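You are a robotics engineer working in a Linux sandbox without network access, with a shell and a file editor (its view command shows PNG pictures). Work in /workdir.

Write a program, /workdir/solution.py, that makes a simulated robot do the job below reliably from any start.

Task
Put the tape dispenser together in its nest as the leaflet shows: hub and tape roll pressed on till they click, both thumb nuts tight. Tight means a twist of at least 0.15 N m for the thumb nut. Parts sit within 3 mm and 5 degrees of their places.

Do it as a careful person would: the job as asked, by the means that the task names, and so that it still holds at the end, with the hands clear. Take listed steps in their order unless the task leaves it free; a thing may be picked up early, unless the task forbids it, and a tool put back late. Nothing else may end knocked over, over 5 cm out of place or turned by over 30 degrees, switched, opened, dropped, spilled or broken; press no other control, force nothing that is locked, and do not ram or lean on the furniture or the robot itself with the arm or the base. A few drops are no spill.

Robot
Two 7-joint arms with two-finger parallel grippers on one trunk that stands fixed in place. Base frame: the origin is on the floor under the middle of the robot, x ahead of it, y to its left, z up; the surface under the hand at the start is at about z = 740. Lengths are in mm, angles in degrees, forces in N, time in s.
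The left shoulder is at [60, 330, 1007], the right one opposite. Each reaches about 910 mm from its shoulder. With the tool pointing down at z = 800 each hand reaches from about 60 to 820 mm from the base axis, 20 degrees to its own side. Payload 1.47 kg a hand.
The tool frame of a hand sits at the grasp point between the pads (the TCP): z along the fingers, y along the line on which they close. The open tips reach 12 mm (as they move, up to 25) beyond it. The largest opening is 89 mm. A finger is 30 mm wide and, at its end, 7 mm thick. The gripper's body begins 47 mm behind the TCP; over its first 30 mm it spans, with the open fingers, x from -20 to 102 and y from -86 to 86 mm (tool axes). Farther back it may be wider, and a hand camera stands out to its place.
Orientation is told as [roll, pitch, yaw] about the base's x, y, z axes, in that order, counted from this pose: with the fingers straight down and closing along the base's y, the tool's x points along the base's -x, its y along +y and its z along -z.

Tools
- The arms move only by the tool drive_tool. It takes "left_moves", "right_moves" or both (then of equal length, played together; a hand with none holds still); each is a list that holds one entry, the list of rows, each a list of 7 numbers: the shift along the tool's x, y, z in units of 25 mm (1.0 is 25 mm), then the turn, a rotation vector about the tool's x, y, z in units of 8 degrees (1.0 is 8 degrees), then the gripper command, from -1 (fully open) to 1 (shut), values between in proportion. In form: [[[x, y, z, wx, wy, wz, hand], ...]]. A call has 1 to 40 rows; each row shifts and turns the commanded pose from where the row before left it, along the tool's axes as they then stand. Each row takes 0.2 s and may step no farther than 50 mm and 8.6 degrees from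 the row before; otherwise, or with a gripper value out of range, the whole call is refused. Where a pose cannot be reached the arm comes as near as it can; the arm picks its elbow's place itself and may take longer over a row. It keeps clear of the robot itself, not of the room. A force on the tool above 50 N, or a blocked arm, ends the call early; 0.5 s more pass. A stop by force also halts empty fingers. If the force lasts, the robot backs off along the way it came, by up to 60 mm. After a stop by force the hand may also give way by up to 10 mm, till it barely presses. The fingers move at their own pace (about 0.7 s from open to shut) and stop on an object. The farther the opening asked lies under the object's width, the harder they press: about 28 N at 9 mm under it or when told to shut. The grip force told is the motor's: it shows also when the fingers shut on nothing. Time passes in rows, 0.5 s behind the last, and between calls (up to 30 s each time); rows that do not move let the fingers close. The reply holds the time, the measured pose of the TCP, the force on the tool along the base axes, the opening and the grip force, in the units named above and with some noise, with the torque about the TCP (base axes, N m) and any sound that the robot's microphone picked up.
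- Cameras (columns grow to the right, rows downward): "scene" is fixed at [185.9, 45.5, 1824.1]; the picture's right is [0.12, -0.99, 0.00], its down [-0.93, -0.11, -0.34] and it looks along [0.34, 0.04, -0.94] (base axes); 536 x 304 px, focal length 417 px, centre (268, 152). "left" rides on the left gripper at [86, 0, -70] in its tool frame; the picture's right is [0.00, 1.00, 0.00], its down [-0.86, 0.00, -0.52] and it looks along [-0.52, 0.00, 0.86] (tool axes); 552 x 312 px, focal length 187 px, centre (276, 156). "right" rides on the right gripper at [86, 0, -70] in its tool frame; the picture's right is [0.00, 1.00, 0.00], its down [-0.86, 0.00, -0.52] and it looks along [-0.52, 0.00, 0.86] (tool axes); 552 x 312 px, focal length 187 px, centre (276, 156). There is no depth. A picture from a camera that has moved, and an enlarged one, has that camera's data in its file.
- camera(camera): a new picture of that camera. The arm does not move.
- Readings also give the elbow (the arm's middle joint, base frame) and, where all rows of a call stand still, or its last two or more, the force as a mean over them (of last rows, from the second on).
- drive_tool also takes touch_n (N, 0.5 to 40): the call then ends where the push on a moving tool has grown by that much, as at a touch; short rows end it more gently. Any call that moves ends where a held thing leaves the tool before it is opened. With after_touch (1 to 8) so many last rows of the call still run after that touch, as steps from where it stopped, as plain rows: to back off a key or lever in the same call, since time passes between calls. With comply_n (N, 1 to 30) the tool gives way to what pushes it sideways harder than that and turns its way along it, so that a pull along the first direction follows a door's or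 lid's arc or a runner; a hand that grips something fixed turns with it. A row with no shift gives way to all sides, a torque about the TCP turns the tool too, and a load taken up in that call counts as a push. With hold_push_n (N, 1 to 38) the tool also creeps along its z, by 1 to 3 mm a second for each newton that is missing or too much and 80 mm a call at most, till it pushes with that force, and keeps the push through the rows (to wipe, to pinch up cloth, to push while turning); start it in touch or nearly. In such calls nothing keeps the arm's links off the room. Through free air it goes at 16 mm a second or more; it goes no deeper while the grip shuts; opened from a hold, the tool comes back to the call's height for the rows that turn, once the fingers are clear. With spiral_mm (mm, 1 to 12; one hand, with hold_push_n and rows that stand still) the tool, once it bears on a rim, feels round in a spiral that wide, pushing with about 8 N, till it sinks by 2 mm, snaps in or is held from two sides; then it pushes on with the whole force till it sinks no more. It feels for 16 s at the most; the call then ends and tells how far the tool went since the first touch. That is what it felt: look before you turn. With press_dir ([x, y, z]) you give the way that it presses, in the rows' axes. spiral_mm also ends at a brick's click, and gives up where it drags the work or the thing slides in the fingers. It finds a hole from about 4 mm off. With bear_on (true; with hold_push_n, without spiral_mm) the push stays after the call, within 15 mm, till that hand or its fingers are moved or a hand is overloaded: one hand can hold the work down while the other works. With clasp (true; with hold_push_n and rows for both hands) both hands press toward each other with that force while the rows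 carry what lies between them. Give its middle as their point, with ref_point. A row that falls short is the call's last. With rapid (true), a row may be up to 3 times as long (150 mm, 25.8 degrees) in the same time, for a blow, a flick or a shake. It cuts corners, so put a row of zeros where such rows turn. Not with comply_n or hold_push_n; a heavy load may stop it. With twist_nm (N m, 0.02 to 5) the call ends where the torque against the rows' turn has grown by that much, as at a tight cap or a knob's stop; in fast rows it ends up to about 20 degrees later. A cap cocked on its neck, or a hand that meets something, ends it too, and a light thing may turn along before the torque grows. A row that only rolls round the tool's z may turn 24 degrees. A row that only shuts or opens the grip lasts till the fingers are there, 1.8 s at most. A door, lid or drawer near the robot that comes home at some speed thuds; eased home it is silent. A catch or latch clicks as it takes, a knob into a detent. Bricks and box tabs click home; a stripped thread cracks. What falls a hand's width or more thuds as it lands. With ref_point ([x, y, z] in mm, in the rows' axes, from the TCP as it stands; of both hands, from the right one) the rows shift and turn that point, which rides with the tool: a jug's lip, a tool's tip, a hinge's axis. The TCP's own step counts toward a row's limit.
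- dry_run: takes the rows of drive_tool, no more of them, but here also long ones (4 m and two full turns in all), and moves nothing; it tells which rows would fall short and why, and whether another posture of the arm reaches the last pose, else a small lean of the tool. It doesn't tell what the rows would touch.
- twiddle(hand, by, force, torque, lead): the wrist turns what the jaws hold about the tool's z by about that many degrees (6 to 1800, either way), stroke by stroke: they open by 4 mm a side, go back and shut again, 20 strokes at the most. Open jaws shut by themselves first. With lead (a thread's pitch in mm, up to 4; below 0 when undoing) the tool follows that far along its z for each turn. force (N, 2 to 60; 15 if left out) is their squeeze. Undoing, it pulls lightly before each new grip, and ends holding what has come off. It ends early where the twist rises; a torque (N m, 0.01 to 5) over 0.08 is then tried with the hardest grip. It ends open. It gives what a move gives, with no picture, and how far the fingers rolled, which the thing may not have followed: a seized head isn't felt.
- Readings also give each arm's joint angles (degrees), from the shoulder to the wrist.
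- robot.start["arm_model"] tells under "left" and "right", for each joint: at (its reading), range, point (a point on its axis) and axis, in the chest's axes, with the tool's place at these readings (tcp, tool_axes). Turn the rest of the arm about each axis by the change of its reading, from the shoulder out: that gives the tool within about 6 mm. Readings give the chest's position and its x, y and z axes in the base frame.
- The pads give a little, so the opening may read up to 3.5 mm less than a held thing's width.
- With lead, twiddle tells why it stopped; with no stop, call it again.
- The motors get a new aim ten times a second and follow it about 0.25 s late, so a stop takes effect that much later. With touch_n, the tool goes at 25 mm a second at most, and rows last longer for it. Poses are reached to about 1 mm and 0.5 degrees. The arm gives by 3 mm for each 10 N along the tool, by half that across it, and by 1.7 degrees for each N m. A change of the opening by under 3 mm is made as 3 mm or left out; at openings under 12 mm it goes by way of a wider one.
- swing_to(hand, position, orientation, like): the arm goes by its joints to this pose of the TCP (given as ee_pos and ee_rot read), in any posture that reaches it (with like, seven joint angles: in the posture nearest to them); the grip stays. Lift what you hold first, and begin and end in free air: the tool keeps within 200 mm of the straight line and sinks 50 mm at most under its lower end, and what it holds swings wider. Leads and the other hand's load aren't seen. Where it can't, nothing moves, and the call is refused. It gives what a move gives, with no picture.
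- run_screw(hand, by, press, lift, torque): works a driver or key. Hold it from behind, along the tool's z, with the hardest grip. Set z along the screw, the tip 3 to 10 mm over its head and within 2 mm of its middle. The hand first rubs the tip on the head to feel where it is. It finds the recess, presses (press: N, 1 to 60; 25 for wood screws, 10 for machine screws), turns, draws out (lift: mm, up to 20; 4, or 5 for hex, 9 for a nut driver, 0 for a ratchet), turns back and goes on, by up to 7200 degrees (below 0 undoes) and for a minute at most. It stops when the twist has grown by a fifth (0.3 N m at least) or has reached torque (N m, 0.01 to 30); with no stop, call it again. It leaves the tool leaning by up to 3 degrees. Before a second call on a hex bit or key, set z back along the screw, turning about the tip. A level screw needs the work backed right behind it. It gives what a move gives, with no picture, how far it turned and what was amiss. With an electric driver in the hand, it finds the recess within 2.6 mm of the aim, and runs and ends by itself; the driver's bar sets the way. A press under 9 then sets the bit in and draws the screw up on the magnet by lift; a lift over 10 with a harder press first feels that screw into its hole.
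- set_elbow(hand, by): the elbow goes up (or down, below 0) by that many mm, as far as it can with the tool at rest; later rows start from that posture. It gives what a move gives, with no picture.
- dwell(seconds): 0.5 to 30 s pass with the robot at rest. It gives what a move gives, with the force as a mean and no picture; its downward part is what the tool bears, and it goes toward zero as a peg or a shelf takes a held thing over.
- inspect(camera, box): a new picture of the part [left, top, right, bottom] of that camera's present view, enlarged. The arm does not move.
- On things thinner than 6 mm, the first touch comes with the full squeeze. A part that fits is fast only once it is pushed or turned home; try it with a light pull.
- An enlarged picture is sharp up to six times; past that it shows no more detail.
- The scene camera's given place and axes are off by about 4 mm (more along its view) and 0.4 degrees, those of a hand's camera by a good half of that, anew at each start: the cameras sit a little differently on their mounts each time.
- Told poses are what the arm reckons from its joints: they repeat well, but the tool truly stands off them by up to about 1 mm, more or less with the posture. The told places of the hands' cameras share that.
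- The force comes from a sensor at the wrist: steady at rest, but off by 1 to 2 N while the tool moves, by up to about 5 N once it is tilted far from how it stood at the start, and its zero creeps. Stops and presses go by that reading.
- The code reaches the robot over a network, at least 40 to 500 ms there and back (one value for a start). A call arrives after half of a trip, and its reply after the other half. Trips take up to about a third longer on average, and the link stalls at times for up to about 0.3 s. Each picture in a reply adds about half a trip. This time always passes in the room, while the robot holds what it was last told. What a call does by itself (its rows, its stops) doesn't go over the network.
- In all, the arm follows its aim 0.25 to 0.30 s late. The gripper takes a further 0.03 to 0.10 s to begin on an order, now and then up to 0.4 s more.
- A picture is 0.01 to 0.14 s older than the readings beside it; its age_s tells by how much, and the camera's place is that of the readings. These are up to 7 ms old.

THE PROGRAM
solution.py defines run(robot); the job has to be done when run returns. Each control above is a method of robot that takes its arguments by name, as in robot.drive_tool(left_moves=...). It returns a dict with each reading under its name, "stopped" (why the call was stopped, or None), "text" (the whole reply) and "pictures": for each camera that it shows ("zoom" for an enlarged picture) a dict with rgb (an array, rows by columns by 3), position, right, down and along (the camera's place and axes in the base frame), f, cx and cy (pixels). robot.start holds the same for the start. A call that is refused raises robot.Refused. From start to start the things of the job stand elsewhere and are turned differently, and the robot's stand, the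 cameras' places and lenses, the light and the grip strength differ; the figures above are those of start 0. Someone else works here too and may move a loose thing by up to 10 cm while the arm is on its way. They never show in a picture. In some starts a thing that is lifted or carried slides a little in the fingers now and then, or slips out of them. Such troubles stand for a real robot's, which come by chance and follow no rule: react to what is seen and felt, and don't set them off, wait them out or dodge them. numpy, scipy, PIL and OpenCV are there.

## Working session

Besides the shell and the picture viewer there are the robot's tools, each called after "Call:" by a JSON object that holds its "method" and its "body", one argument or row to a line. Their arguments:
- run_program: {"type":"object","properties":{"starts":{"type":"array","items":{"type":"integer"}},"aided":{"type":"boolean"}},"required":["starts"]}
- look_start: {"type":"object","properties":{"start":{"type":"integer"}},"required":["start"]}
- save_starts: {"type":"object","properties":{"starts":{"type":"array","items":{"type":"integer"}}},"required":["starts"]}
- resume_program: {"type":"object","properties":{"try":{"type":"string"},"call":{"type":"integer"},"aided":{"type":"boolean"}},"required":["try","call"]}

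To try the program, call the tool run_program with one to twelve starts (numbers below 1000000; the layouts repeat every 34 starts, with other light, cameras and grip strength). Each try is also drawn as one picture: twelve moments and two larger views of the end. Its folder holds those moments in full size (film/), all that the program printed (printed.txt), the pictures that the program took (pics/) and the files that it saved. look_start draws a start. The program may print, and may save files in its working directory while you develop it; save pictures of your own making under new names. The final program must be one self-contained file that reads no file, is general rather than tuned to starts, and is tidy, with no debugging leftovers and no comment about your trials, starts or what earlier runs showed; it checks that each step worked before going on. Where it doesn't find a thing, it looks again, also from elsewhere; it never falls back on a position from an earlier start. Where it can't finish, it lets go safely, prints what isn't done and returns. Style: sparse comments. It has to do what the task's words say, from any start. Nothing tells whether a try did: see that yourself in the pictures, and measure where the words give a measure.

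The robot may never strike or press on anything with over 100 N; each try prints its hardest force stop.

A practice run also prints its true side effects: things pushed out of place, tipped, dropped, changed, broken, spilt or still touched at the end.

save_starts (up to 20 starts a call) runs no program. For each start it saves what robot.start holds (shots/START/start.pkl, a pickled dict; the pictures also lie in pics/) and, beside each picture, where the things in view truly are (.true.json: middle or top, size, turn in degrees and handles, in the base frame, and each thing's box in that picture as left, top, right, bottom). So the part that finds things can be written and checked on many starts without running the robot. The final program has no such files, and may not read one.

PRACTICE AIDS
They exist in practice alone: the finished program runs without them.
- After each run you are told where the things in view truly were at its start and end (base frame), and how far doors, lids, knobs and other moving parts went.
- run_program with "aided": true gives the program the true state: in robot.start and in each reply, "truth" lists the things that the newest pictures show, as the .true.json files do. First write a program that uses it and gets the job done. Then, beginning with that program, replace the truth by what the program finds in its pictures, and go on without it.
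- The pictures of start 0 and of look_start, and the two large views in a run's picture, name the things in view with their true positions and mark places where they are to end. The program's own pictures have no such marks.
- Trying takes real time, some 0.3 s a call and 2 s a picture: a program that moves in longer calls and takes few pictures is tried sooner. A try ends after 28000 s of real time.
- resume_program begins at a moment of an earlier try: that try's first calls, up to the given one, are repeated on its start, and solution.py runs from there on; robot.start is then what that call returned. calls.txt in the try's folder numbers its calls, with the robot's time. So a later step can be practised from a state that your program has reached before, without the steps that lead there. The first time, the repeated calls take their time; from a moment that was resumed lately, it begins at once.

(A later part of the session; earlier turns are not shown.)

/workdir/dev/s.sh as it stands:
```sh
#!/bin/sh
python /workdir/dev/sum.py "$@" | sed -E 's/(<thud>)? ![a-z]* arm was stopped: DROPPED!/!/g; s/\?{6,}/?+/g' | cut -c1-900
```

Call:
{"method": "run_program", "body": {
  "starts": [90,91,92,93,94,95,96,97,98,100,101,133],
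  "aided": true
}}

```text
start 90: the program ran to its end; ended at 1127 s after 627 calls; force stops 0; side effects: none; picture: runs/028_start90/film.png
truly, at the start (base frame, mm): dispenser frame middle [564.0, 392.0, 776.0], turned -84.0 degrees; guide sleeve middle [513.0, 33.0, 765.0], turned 158.0 degrees; rubber roller middle [813.0, 74.0, 765.0], turned -66.0 degrees; palm cover middle [774.0, 273.0, 765.0], turned 134.0 degrees; side plate middle [709.0, -319.0, 746.0], turned -112.0 degrees; roll hub middle [620.0, -98.0, 759.0], turned 175.0 degrees; spare tape roll middle [476.0, -142.0, 764.0], turned -137.0 degrees; thumb nut middle [825.0, -156.0, 746.0], turned 99.0 degrees; thumb nut middle [677.0, -227.0, 746.0], turned 92.0 degrees
truly, at the end (base frame, mm): dispenser frame middle [643.0, 91.0, 788.0], turned -90.0 degrees; guide sleeve middle [596.0, 118.0, 783.0], turned 155.0 degrees; rubber roller middle [608.0, 142.0, 783.0], turned -171.0 degrees; palm cover middle [678.0, 64.0, 783.0], turned -91.0 degrees; side plate middle [644.0, 130.0, 815.0], turned -90.0 degrees; roll hub middle [640.0, 65.0, 777.0], turned -170.0 degrees; spare tape roll middle [640.0, 65.0, 784.0], turned -125.0 degrees; thumb nut middle [607.0, 143.0, 818.0], turned 58.0 degrees; thumb nut middle [681.0, 108.0, 819.0], turned 118.0 degrees
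The dispenser is assembled.

start 91: the program ran to its end; ended at 919 s after 630 calls; force stops 0; side effects: none; picture: runs/028_start91/film.png
truly, at the start (base frame, mm): dispenser frame middle [520.0, 312.0, 776.0], turned 14.0 degrees; guide sleeve middle [668.0, -18.0, 765.0], turned 153.0 degrees; rubber roller middle [648.0, 351.0, 765.0], turned 93.0 degrees; palm cover middle [794.0, 94.0, 765.0], turned 109.0 degrees; side plate middle [637.0, 112.0, 758.0], turned -150.0 degrees; roll hub middle [830.0, -237.0, 759.0], turned -143.0 degrees; spare tape roll middle [447.0, -136.0, 764.0], turned -132.0 degrees; thumb nut middle [618.0, -73.0, 746.0], turned -31.0 degrees; thumb nut middle [440.0, -301.0, 746.0], turned 50.0 degrees; plate rest middle [760.0, -80.0, 747.0], turned -90.0 degrees
truly, at the end (base frame, mm): dispenser frame middle [643.0, 90.0, 788.0], turned -90.0 degrees; guide sleeve middle [595.0, 119.0, 783.0], turned 167.0 degrees; rubber roller middle [607.0, 143.0, 783.0], turned -8.0 degrees; palm cover middle [678.0, 64.0, 783.0], turned -90.0 degrees; side plate middle [644.0, 130.0, 815.0], turned -90.0 degrees; roll hub middle [640.0, 64.0, 777.0], turned -98.0 degrees; spare tape roll middle [640.0, 64.0, 784.0], turned -102.0 degrees; thumb nut middle [681.0, 107.0, 819.0], turned -53.0 degrees; thumb nut middle [607.0, 142.0, 818.0], turned 38.0 degrees
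The dispenser is assembled.

start 92: the program ran to its end; ended at 877 s after 618 calls; force stops 0; side effects: none; picture: runs/028_start92/film.png
truly, at the start (base frame, mm): dispenser frame middle [620.0, 277.0, 776.0], turned -95.0 degrees; guide sleeve middle [557.0, 83.0, 765.0], turned 2.0 degrees; rubber roller middle [519.0, 316.0, 765.0], turned 52.0 degrees; palm cover middle [768.0, 88.0, 765.0], turned 150.0 degrees; side plate middle [626.0, -90.0, 746.0], turned 120.0 degrees; roll hub middle [833.0, -240.0, 759.0], turned -111.0 degrees; spare tape roll middle [699.0, -345.0, 764.0], turned -180.0 degrees; thumb nut middle [517.0, -91.0, 746.0], turned -166.0 degrees; thumb nut middle [725.0, -211.0, 746.0], turned -83.0 degrees; plate rest middle [760.0, -80.0, 747.0], turned -90.0 degrees
truly, at the end (base frame, mm): dispenser frame middle [643.0, 91.0, 788.0], turned -90.0 degrees; guide sleeve middle [595.0, 118.0, 783.0], turned -13.0 degrees; rubber roller middle [607.0, 142.0, 783.0], turned -52.0 degrees; palm cover middle [678.0, 64.0, 783.0], turned -90.0 degrees; side plate middle [644.0, 131.0, 815.0], turned -90.0 degrees; roll hub middle [640.0, 65.0, 777.0], turned -66.0 degrees; spare tape roll middle [640.0, 65.0, 784.0], turned -151.0 degrees; thumb nut middle [681.0, 108.0, 819.0], turned -165.0 degrees; thumb nut middle [607.0, 143.0, 818.0], turned -104.0 degrees
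The dispenser is assembled.

start 93: the program ran to its end; ended at 1020 s after 643 calls; force stops 0; side effects: none; picture: runs/028_start93/film.png
truly, at the start (base frame, mm): dispenser frame middle [393.0, 242.0, 776.0], turned 73.0 degrees; guide sleeve middle [789.0, -109.0, 765.0], turned 7.0 degrees; rubber roller middle [718.0, 351.0, 765.0], turned -10.0 degrees; palm cover middle [749.0, 41.0, 765.0], turned -135.0 degrees; side plate middle [671.0, -116.0, 758.0], turned -102.0 degrees; roll hub middle [487.0, -201.0, 759.0], turned -40.0 degrees; spare tape roll middle [678.0, -249.0, 764.0], turned 88.0 degrees; thumb nut middle [747.0, -359.0, 746.0], turned -147.0 degrees; thumb nut middle [692.0, -368.0, 746.0], turned 90.0 degrees; plate rest middle [705.0, -107.0, 747.0], turned -77.0 degrees
truly, at the end (base frame, mm): dispenser frame middle [593.0, 41.0, 788.0], turned -90.0 degrees; guide sleeve middle [545.0, 68.0, 783.0], turned 120.0 degrees; rubber roller middle [557.0, 92.0, 783.0], turned -113.0 degrees; palm cover middle [628.0, 14.0, 783.0], turned -90.0 degrees; side plate middle [594.0, 81.0, 815.0], turned -90.0 degrees; roll hub middle [590.0, 15.0, 777.0], turned -10.0 degrees; spare tape roll middle [590.0, 15.0, 784.0], turned 117.0 degrees; thumb nut middle [631.0, 58.0, 819.0], turned -103.0 degrees; thumb nut middle [557.0, 93.0, 818.0], turned 55.0 degrees
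The dispenser is assembled.

start 94: the program ran to its end; ended at 882 s after 631 calls; force stops 0; side effects: none; picture: runs/028_start94/film.png
truly, at the start (base frame, mm): dispenser frame middle [524.0, 278.0, 776.0], turned 170.0 degrees; guide sleeve middle [684.0, 124.0, 765.0], turned 44.0 degrees; rubber roller middle [764.0, 238.0, 765.0], turned 38.0 degrees; palm cover middle [713.0, 58.0, 765.0], turned 150.0 degrees; side plate middle [628.0, -242.0, 746.0], turned 33.0 degrees; roll hub middle [423.0, -182.0, 759.0], turned 141.0 degrees; spare tape roll middle [417.0, 32.0, 764.0], turned -178.0 degrees; thumb nut middle [799.0, -321.0, 746.0], turned 1.0 degrees; thumb nut middle [702.0, -362.0, 746.0], turned -89.0 degrees
truly, at the end (base frame, mm): dispenser frame middle [593.0, 41.0, 788.0], turned -90.0 degrees; guide sleeve middle [545.0, 68.0, 783.0], turned 90.0 degrees; rubber roller middle [557.0, 93.0, 783.0], turned -69.0 degrees; palm cover middle [628.0, 14.0, 783.0], turned -91.0 degrees; side plate middle [594.0, 81.0, 815.0], turned -90.0 degrees; roll hub middle [590.0, 15.0, 777.0], turned 171.0 degrees; spare tape roll middle [590.0, 15.0, 784.0], turned 168.0 degrees; thumb nut middle [631.0, 58.0, 819.0], turned -28.0 degrees; thumb nut middle [557.0, 93.0, 818.0], turned -97.0 degrees
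The dispenser is assembled.

start 95: the program ran to its end; ended at 1419 s after 909 calls; force stops 0; side effects: none; picture: runs/028_start95/film.png
truly, at the start (base frame, mm): dispenser frame middle [500.0, 329.0, 776.0], turned 79.0 degrees; guide sleeve middle [766.0, 360.0, 765.0], turned 14.0 degrees; rubber roller middle [810.0, -13.0, 765.0], turned -29.0 degrees; palm cover middle [747.0, 268.0, 765.0], turned -116.0 degrees; side plate middle [589.0, -27.0, 755.0], turned -153.0 degrees; roll hub middle [522.0, -260.0, 759.0], turned 117.0 degrees; spare tape roll middle [711.0, -297.0, 764.0], turned 171.0 degrees; thumb nut middle [813.0, -188.0, 746.0], turned 174.0 degrees; thumb nut middle [685.0, -151.0, 746.0], turned -165.0 degrees; plate rest middle [760.0, -80.0, 747.0], turned -90.0 degrees
truly, at the end (base frame, mm): dispenser frame middle [643.0, 91.0, 788.0], turned -90.0 degrees; guide sleeve middle [595.0, 119.0, 783.0], turned 131.0 degrees; rubber roller middle [607.0, 143.0, 783.0], turned -52.0 degrees; palm cover middle [678.0, 64.0, 783.0], turned -90.0 degrees; side plate middle [644.0, 130.0, 815.0], turned -90.0 degrees; roll hub middle [640.0, 65.0, 777.0], turned 147.0 degrees; spare tape roll middle [640.0, 65.0, 784.0], turned -158.0 degrees; thumb nut middle [607.0, 143.0, 818.0], turned 163.0 degrees; thumb nut middle [681.0, 108.0, 819.0], turned -165.0 degrees
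The dispenser is assembled.

start 96: the program ran to its end; ended at 845 s after 585 calls; force stops 0; side effects: none; picture: runs/028_start96/film.png
truly, at the start (base frame, mm): dispenser frame middle [419.0, 342.0, 776.0], turned 12.0 degrees; guide sleeve middle [760.0, -11.0, 765.0], turned -106.0 degrees; rubber roller middle [476.0, 111.0, 765.0], turned 13.0 degrees; palm cover middle [580.0, 113.0, 765.0], turned 173.0 degrees; side plate middle [648.0, -185.0, 756.0], turned 36.0 degrees; roll hub middle [488.0, -178.0, 759.0], turned -50.0 degrees; spare tape roll middle [557.0, -399.0, 764.0], turned -30.0 degrees; thumb nut middle [427.0, -16.0, 746.0], turned -107.0 degrees; thumb nut middle [792.0, -231.0, 746.0], turned -54.0 degrees; plate rest middle [620.0, -232.0, 747.0], turned -105.0 degrees
truly, at the end (base frame, mm): dispenser frame middle [593.0, -9.0, 788.0], turned -90.0 degrees; guide sleeve middle [545.0, 18.0, 783.0], turned 0.0 degrees; rubber roller middle [557.0, 42.0, 783.0], turned 44.0 degrees; palm cover middle [628.0, -35.0, 783.0], turned -90.0 degrees; side plate middle [594.0, 30.0, 815.0], turned -90.0 degrees; roll hub middle [590.0, -35.0, 777.0], turned -50.0 degrees; spare tape roll middle [590.0, -35.0, 784.0], turned 1.0 degrees; thumb nut middle [631.0, 8.0, 819.0], turned -125.0 degrees; thumb nut middle [557.0, 43.0, 818.0], turned -87.0 degrees; plate rest middle [620.0, -232.0, 747.0], turned -105.0 degrees
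The dispenser is assembled.

start 97: the program ran to its end; ended at 1157 s after 699 calls; force stops 0; side effects: none; picture: runs/028_start97/film.png
truly, at the start (base frame, mm): dispenser frame middle [410.0, 295.0, 776.0], turned 47.0 degrees; guide sleeve middle [530.0, 151.0, 765.0], turned 37.0 degrees; rubber roller middle [709.0, 205.0, 765.0], turned 92.0 degrees; palm cover middle [462.0, 81.0, 765.0], turned -12.0 degrees; side plate middle [586.0, 63.0, 758.0], turned 76.0 degrees; roll hub middle [742.0, -1.0, 759.0], turned -30.0 degrees; spare tape roll middle [364.0, -308.0, 764.0], turned -162.0 degrees; thumb nut middle [443.0, -95.0, 746.0], turned -62.0 degrees; thumb nut middle [697.0, -425.0, 746.0], turned 97.0 degrees
truly, at the end (base frame, mm): dispenser frame middle [593.0, 41.0, 788.0], turned -90.0 degrees; guide sleeve middle [545.0, 69.0, 783.0], turned 30.0 degrees; rubber roller middle [557.0, 93.0, 783.0], turned -180.0 degrees; palm cover middle [628.0, 14.0, 783.0], turned -89.0 degrees; side plate middle [593.0, 80.0, 815.0], turned -90.0 degrees; roll hub middle [590.0, 15.0, 777.0], turned -14.0 degrees; spare tape roll middle [590.0, 15.0, 784.0], turned -130.0 degrees; thumb nut middle [631.0, 58.0, 819.0], turned -73.0 degrees; thumb nut middle [557.0, 93.0, 818.0], turned 98.0 degrees
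The dispenser is assembled.

start 98: the program ran to its end; ended at 406 s after 289 calls; force stops 0; side effects: none; picture: runs/028_start98/film.png
truly, at the start (base frame, mm): dispenser frame middle [688.0, 294.0, 776.0], turned -78.0 degrees; guide sleeve middle [734.0, 166.0, 765.0], turned 138.0 degrees; rubber roller middle [486.0, 367.0, 765.0], turned -17.0 degrees; palm cover middle [789.0, 129.0, 765.0], turned -80.0 degrees; side plate middle [726.0, -296.0, 746.0], turned 117.0 degrees; roll hub middle [621.0, -63.0, 759.0], turned 120.0 degrees; spare tape roll middle [577.0, -229.0, 764.0], turned 153.0 degrees; thumb nut middle [692.0, -195.0, 746.0], turned 96.0 degrees; thumb nut middle [523.0, -40.0, 746.0], turned 54.0 degrees; plate rest middle [760.0, -80.0, 747.0], turned -90.0 degrees
truly, at the end (base frame, mm): dispenser frame middle [643.0, 91.0, 788.0], turned -90.0 degrees; guide sleeve middle [595.0, 120.0, 783.0], turned 123.0 degrees; rubber roller middle [607.0, 143.0, 783.0], turned 36.0 degrees; palm cover middle [794.0, 143.0, 757.0], turned -104.0 degrees; side plate middle [726.0, -296.0, 746.0], turned 117.0 degrees; roll hub middle [639.0, 65.0, 777.0], turned 134.0 degrees; spare tape roll middle [639.0, 65.0, 784.0], turned -179.0 degrees; thumb nut middle [692.0, -195.0, 746.0], turned 96.0 degrees; thumb nut middle [523.0, -40.0, 746.0], turned 54.0 degrees
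Stopped: no hand can take the palm cover.
Not done: palm cover, side plate, thumb nut, thumb nut.

start 100: the program ran to its end; ended at 1114 s after 621 calls; force stops 0; side effects: none; picture: runs/028_start100/film.png
truly, at the start (base frame, mm): dispenser frame middle [415.0, 78.0, 776.0], turned -78.0 degrees; guide sleeve middle [676.0, 228.0, 765.0], turned 167.0 degrees; rubber roller middle [707.0, 136.0, 765.0], turned 141.0 degrees; palm cover middle [595.0, 215.0, 765.0], turned -139.0 degrees; side plate middle [698.0, -167.0, 756.0], turned -82.0 degrees; roll hub middle [741.0, -364.0, 759.0], turned -84.0 degrees; spare tape roll middle [381.0, -110.0, 764.0], turned -82.0 degrees; thumb nut middle [373.0, -207.0, 746.0], turned -61.0 degrees; thumb nut middle [659.0, -419.0, 746.0], turned -37.0 degrees; plate rest middle [722.0, -204.0, 747.0], turned -58.0 degrees
truly, at the end (base frame, mm): dispenser frame middle [594.0, -9.0, 788.0], turned -90.0 degrees; guide sleeve middle [546.0, 19.0, 783.0], turned 151.0 degrees; rubber roller middle [557.0, 43.0, 783.0], turned 76.0 degrees; palm cover middle [628.0, -36.0, 783.0], turned -90.0 degrees; side plate middle [594.0, 30.0, 815.0], turned -90.0 degrees; roll hub middle [590.0, -35.0, 777.0], turned -69.0 degrees; spare tape roll middle [590.0, -35.0, 784.0], turned -82.0 degrees; thumb nut middle [631.0, 8.0, 819.0], turned -118.0 degrees; thumb nut middle [558.0, 43.0, 818.0], turned -36.0 degrees
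The dispenser is assembled.

start 101: the program ran to its end; ended at 942 s after 631 calls; force stops 0; side effects: none; picture: runs/028_start101/film.png
truly, at the start (base frame, mm): dispenser frame middle [511.0, 402.0, 776.0], turned -68.0 degrees; guide sleeve middle [475.0, 117.0, 765.0], turned 44.0 degrees; rubber roller middle [738.0, 81.0, 765.0], turned 86.0 degrees; palm cover middle [724.0, 284.0, 765.0], turned 37.0 degrees; side plate middle [363.0, -245.0, 746.0], turned 89.0 degrees; roll hub middle [594.0, -117.0, 759.0], turned -128.0 degrees; spare tape roll middle [727.0, -265.0, 764.0], turned -21.0 degrees; thumb nut middle [498.0, -151.0, 746.0], turned -77.0 degrees; thumb nut middle [423.0, -25.0, 746.0], turned 160.0 degrees; plate rest middle [710.0, -130.0, 747.0], turned -90.0 degrees
truly, at the end (base frame, mm): dispenser frame middle [593.0, 41.0, 788.0], turned -90.0 degrees; guide sleeve middle [545.0, 68.0, 783.0], turned 76.0 degrees; rubber roller middle [556.0, 92.0, 783.0], turned -21.0 degrees; palm cover middle [629.0, 14.0, 783.0], turned -89.0 degrees; side plate middle [593.0, 81.0, 815.0], turned -89.0 degrees; roll hub middle [590.0, 15.0, 777.0], turned -96.0 degrees; spare tape roll middle [590.0, 15.0, 784.0], turned 10.0 degrees; thumb nut middle [557.0, 92.0, 818.0], turned -67.0 degrees; thumb nut middle [631.0, 58.0, 819.0], turned 160.0 degrees
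The dispenser is assembled.

start 133: the program ran to its end; ended at 1110 s after 640 calls; force stops 1, the hardest at 50 N; side effects: none; picture: runs/028_start133/film.png
truly, at the start (base frame, mm): dispenser frame middle [449.0, 333.0, 776.0], turned 148.0 degrees; guide sleeve middle [721.0, 360.0, 765.0], turned -38.0 degrees; rubber roller middle [662.0, 354.0, 765.0], turned 168.0 degrees; palm cover middle [689.0, 479.0, 765.0], turned 8.0 degrees; side plate middle [729.0, -40.0, 759.0], turned -3.0 degrees; roll hub middle [525.0, -121.0, 759.0], turned -43.0 degrees; spare tape roll middle [486.0, -272.0, 764.0], turned -142.0 degrees; thumb nut middle [868.0, -117.0, 746.0], turned 37.0 degrees; thumb nut middle [660.0, -136.0, 746.0], turned -118.0 degrees; plate rest middle [721.0, -25.0, 747.0], turned -110.0 degrees
truly, at the end (base frame, mm): dispenser frame middle [593.0, 141.0, 788.0], turned -90.0 degrees; guide sleeve middle [545.0, 168.0, 783.0], turned -68.0 degrees; rubber roller middle [556.0, 193.0, 783.0], turned 66.0 degrees; palm cover middle [628.0, 114.0, 783.0], turned -90.0 degrees; side plate middle [594.0, 181.0, 815.0], turned -90.0 degrees; roll hub middle [590.0, 115.0, 777.0], turned -29.0 degrees; spare tape roll middle [590.0, 115.0, 784.0], turned -112.0 degrees; thumb nut middle [631.0, 158.0, 819.0], turned -3.0 degrees; thumb nut middle [557.0, 193.0, 818.0], turned -160.0 degrees
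The dispenser is assembled.
```

```bash
cd /workdir && dev/s.sh 028
```

```text
028:90  FRAMEl..@ HUBr. ROLLr !fingers missed tape roll!?{0.98 z740} ROLLl. SLEEVEl. ROLLERl28.. COVERl.(0.8) PLATEr10. NUTr20. 2200 2213 2225 2238 2245 NUTr20. 2132 2174(-3.2)(-0.9)
028:91  PLATE*l FRAMEl. HUBr20. ROLLl. SLEEVEl. ROLLERl.. COVER*l20 COVERl..(0.9) PLATEl. NUTr10. 2179 2182 2184 2187 2188 NUTl. 2160 2201(-2.5)(0.3)
028:92  FRAMEl. HUBr20. ROLLr. SLEEVEl. ROLLERl. COVERl10.(-0.2) PLATEl10[z2 p-5 m0.9]. NUTr10. 2096 2166 NUTl. 2094 2167 2208(-3.2)(-0.1)
028:93  FRAMEl. HUBr. ROLLr. SLEEVEr20. ROLLERl??{0.95 z740} ROLLERl.. COVERl10.(1.8)(-0.4) PLATEr10. NUTr. 2203 2216 2229 2244 NUTr. 2041 2135 2176(-3.3)(-0.1)
028:94  FRAMEl. HUBr. ROLLr. SLEEVEl. ROLLERl10.. COVERl.(1.6)(-0.2) PLATEr. NUTr !fingers missed thumb nut!?{0.73 z740}? NUTr. 2163 2202 NUTr10. 2152 2194(-3.2)(-1.1)
028:95  FRAMEl. HUBr. ROLLr. SLEEVEl10 !held thing left tool!?{0.23 z772}?{0.86 z746} SLEEVE*l70 SLEEVEl<thud> !held thing left tool!?{0.24 z740}??{0.86 z746} SLEEVE*r46 SLEEVEl. ROLLER*r28 !held thing left tool!??{0.90 z754} ROLLER*l80 ROLLER*r63 ROLLERl. COVERl<thud> !held thing left tool!?{0.00 z740}?{0.82 z758} COVER*l90 COVER*r44<thud> !held thing left tool!??{0.90 z758} COVER*l46<thud> !held thing left tool!??{0.79 z758} COVER*l46 !fingers missed palm cover!??{0.90 z758} COVER*l35 COVERl.(0.6) PLATEl. NUTr20. 2165 2167 2194 NUTl20. 2146 2188(-3.1)(-0.4)
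028:96  FRAMEl.[z-0 p3 m0.9]. HUBr. ROLLr. SLEEVEr20. ROLLERr. COVERr.(0.9) PLATEr. NUTr10. 2181 2189 2196 2204 2207 NUTl. 2159 2201(-3.5)(-0.4)
028:97  !no hand can take side plate!?{0.18 z752}{0.94 z752} PLATE*l FRAMEl..@ HUBr20. ROLLr. SLEEVEl. ROLLERl. COVERr.(5.4)(-1.1) PLATEr !fingers missed side plate!?{0.95 z740} PLATEl. NUTr. 1749 2165 2179 2182 2183 NUTl. 2153 2195(-1.3)(0.1)
028:98  FRAMEl. HUBr. ROLLr. SLEEVEl. ROLLERl !held thing left tool!?{0.92 z740} ROLLERl. COVER*l28<thud> !held thing left tool!???{0.90 z758} !no hand can take palm cover!??{0.90 z758} !no hand can take palm cover!??{0.90 z758} !no hand can take palm cover!??{0.90 z758} !no hand can take palm cover! ###Lost: no hand can take the palm cover
028:100  FRAMEl. HUBr. ROLLr. SLEEVEl. ROLLERl !fingers missed rubber roller!??{0.94 z740} ROLLERl... COVERl.(-0.2) PLATEr. NUTr. 2189 2230 NUTr. 2152 2193(-3.6)(-0.1)
028:101  FRAMEl..@ HUBr. ROLLr. SLEEVEl. ROLLERl10. COVERl.(1.1) PLATEr. NUTl. 1803 2176 2216 NUTl. 1948 2139 2180(0.6)
028:133  FRAME*l FRAMEl.. HUBr.<FORCE> ROLLr. SLEEVEl. ROLLERl. COVERl..(0.2) PLATEl. NUTr10. 2197 2239 NUT*r36 NUTl. 1661 2152 2194(-3.2)(-0.5)
```

```bash
cd /workdir && ls . src dev | head -120 && cat build.sh && wc -l src/*
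```

```text
.:
build.sh
dev
pics
runs
shots
solution.py
src
start0

dev:
a.png
a_geo_old.py
b.png
ba.py
base.py
c.png
cal4.pkl
cases.py
d.png
d1.py
drop_hook.py
dropbuild.sh
ed.py
exp_head.py
f1.py
fake.py
inhand.pkl
layouts.pkl
lg.sh
lib.py
m0.png
m1.png
m2.png
mkres.py
mont.py
nuts.py
ortho.py
rings.py
s.sh
show.py
sum.py
t1.py
t10.py
t11.py
t12.py
t13.py
t14.py
t15.py
t16.py
t17.py
t18.py
t2.py
t3.py
t4.py
t5.py
t6.py
t7.py
t8.py
t9.py
t9b.py
tab.py

src:
a_geo.py
b_parts.py
c_vision.py
d_arm.py
e_job.py
z_dev.py
#!/bin/sh
cd /workdir && cat src/[a-z]_*.py > solution.py && python -c "import solution"
  192 src/a_geo.py
  100 src/b_parts.py
  308 src/c_vision.py
  214 src/d_arm.py
  728 src/e_job.py
   48 src/z_dev.py
 1590 total
```

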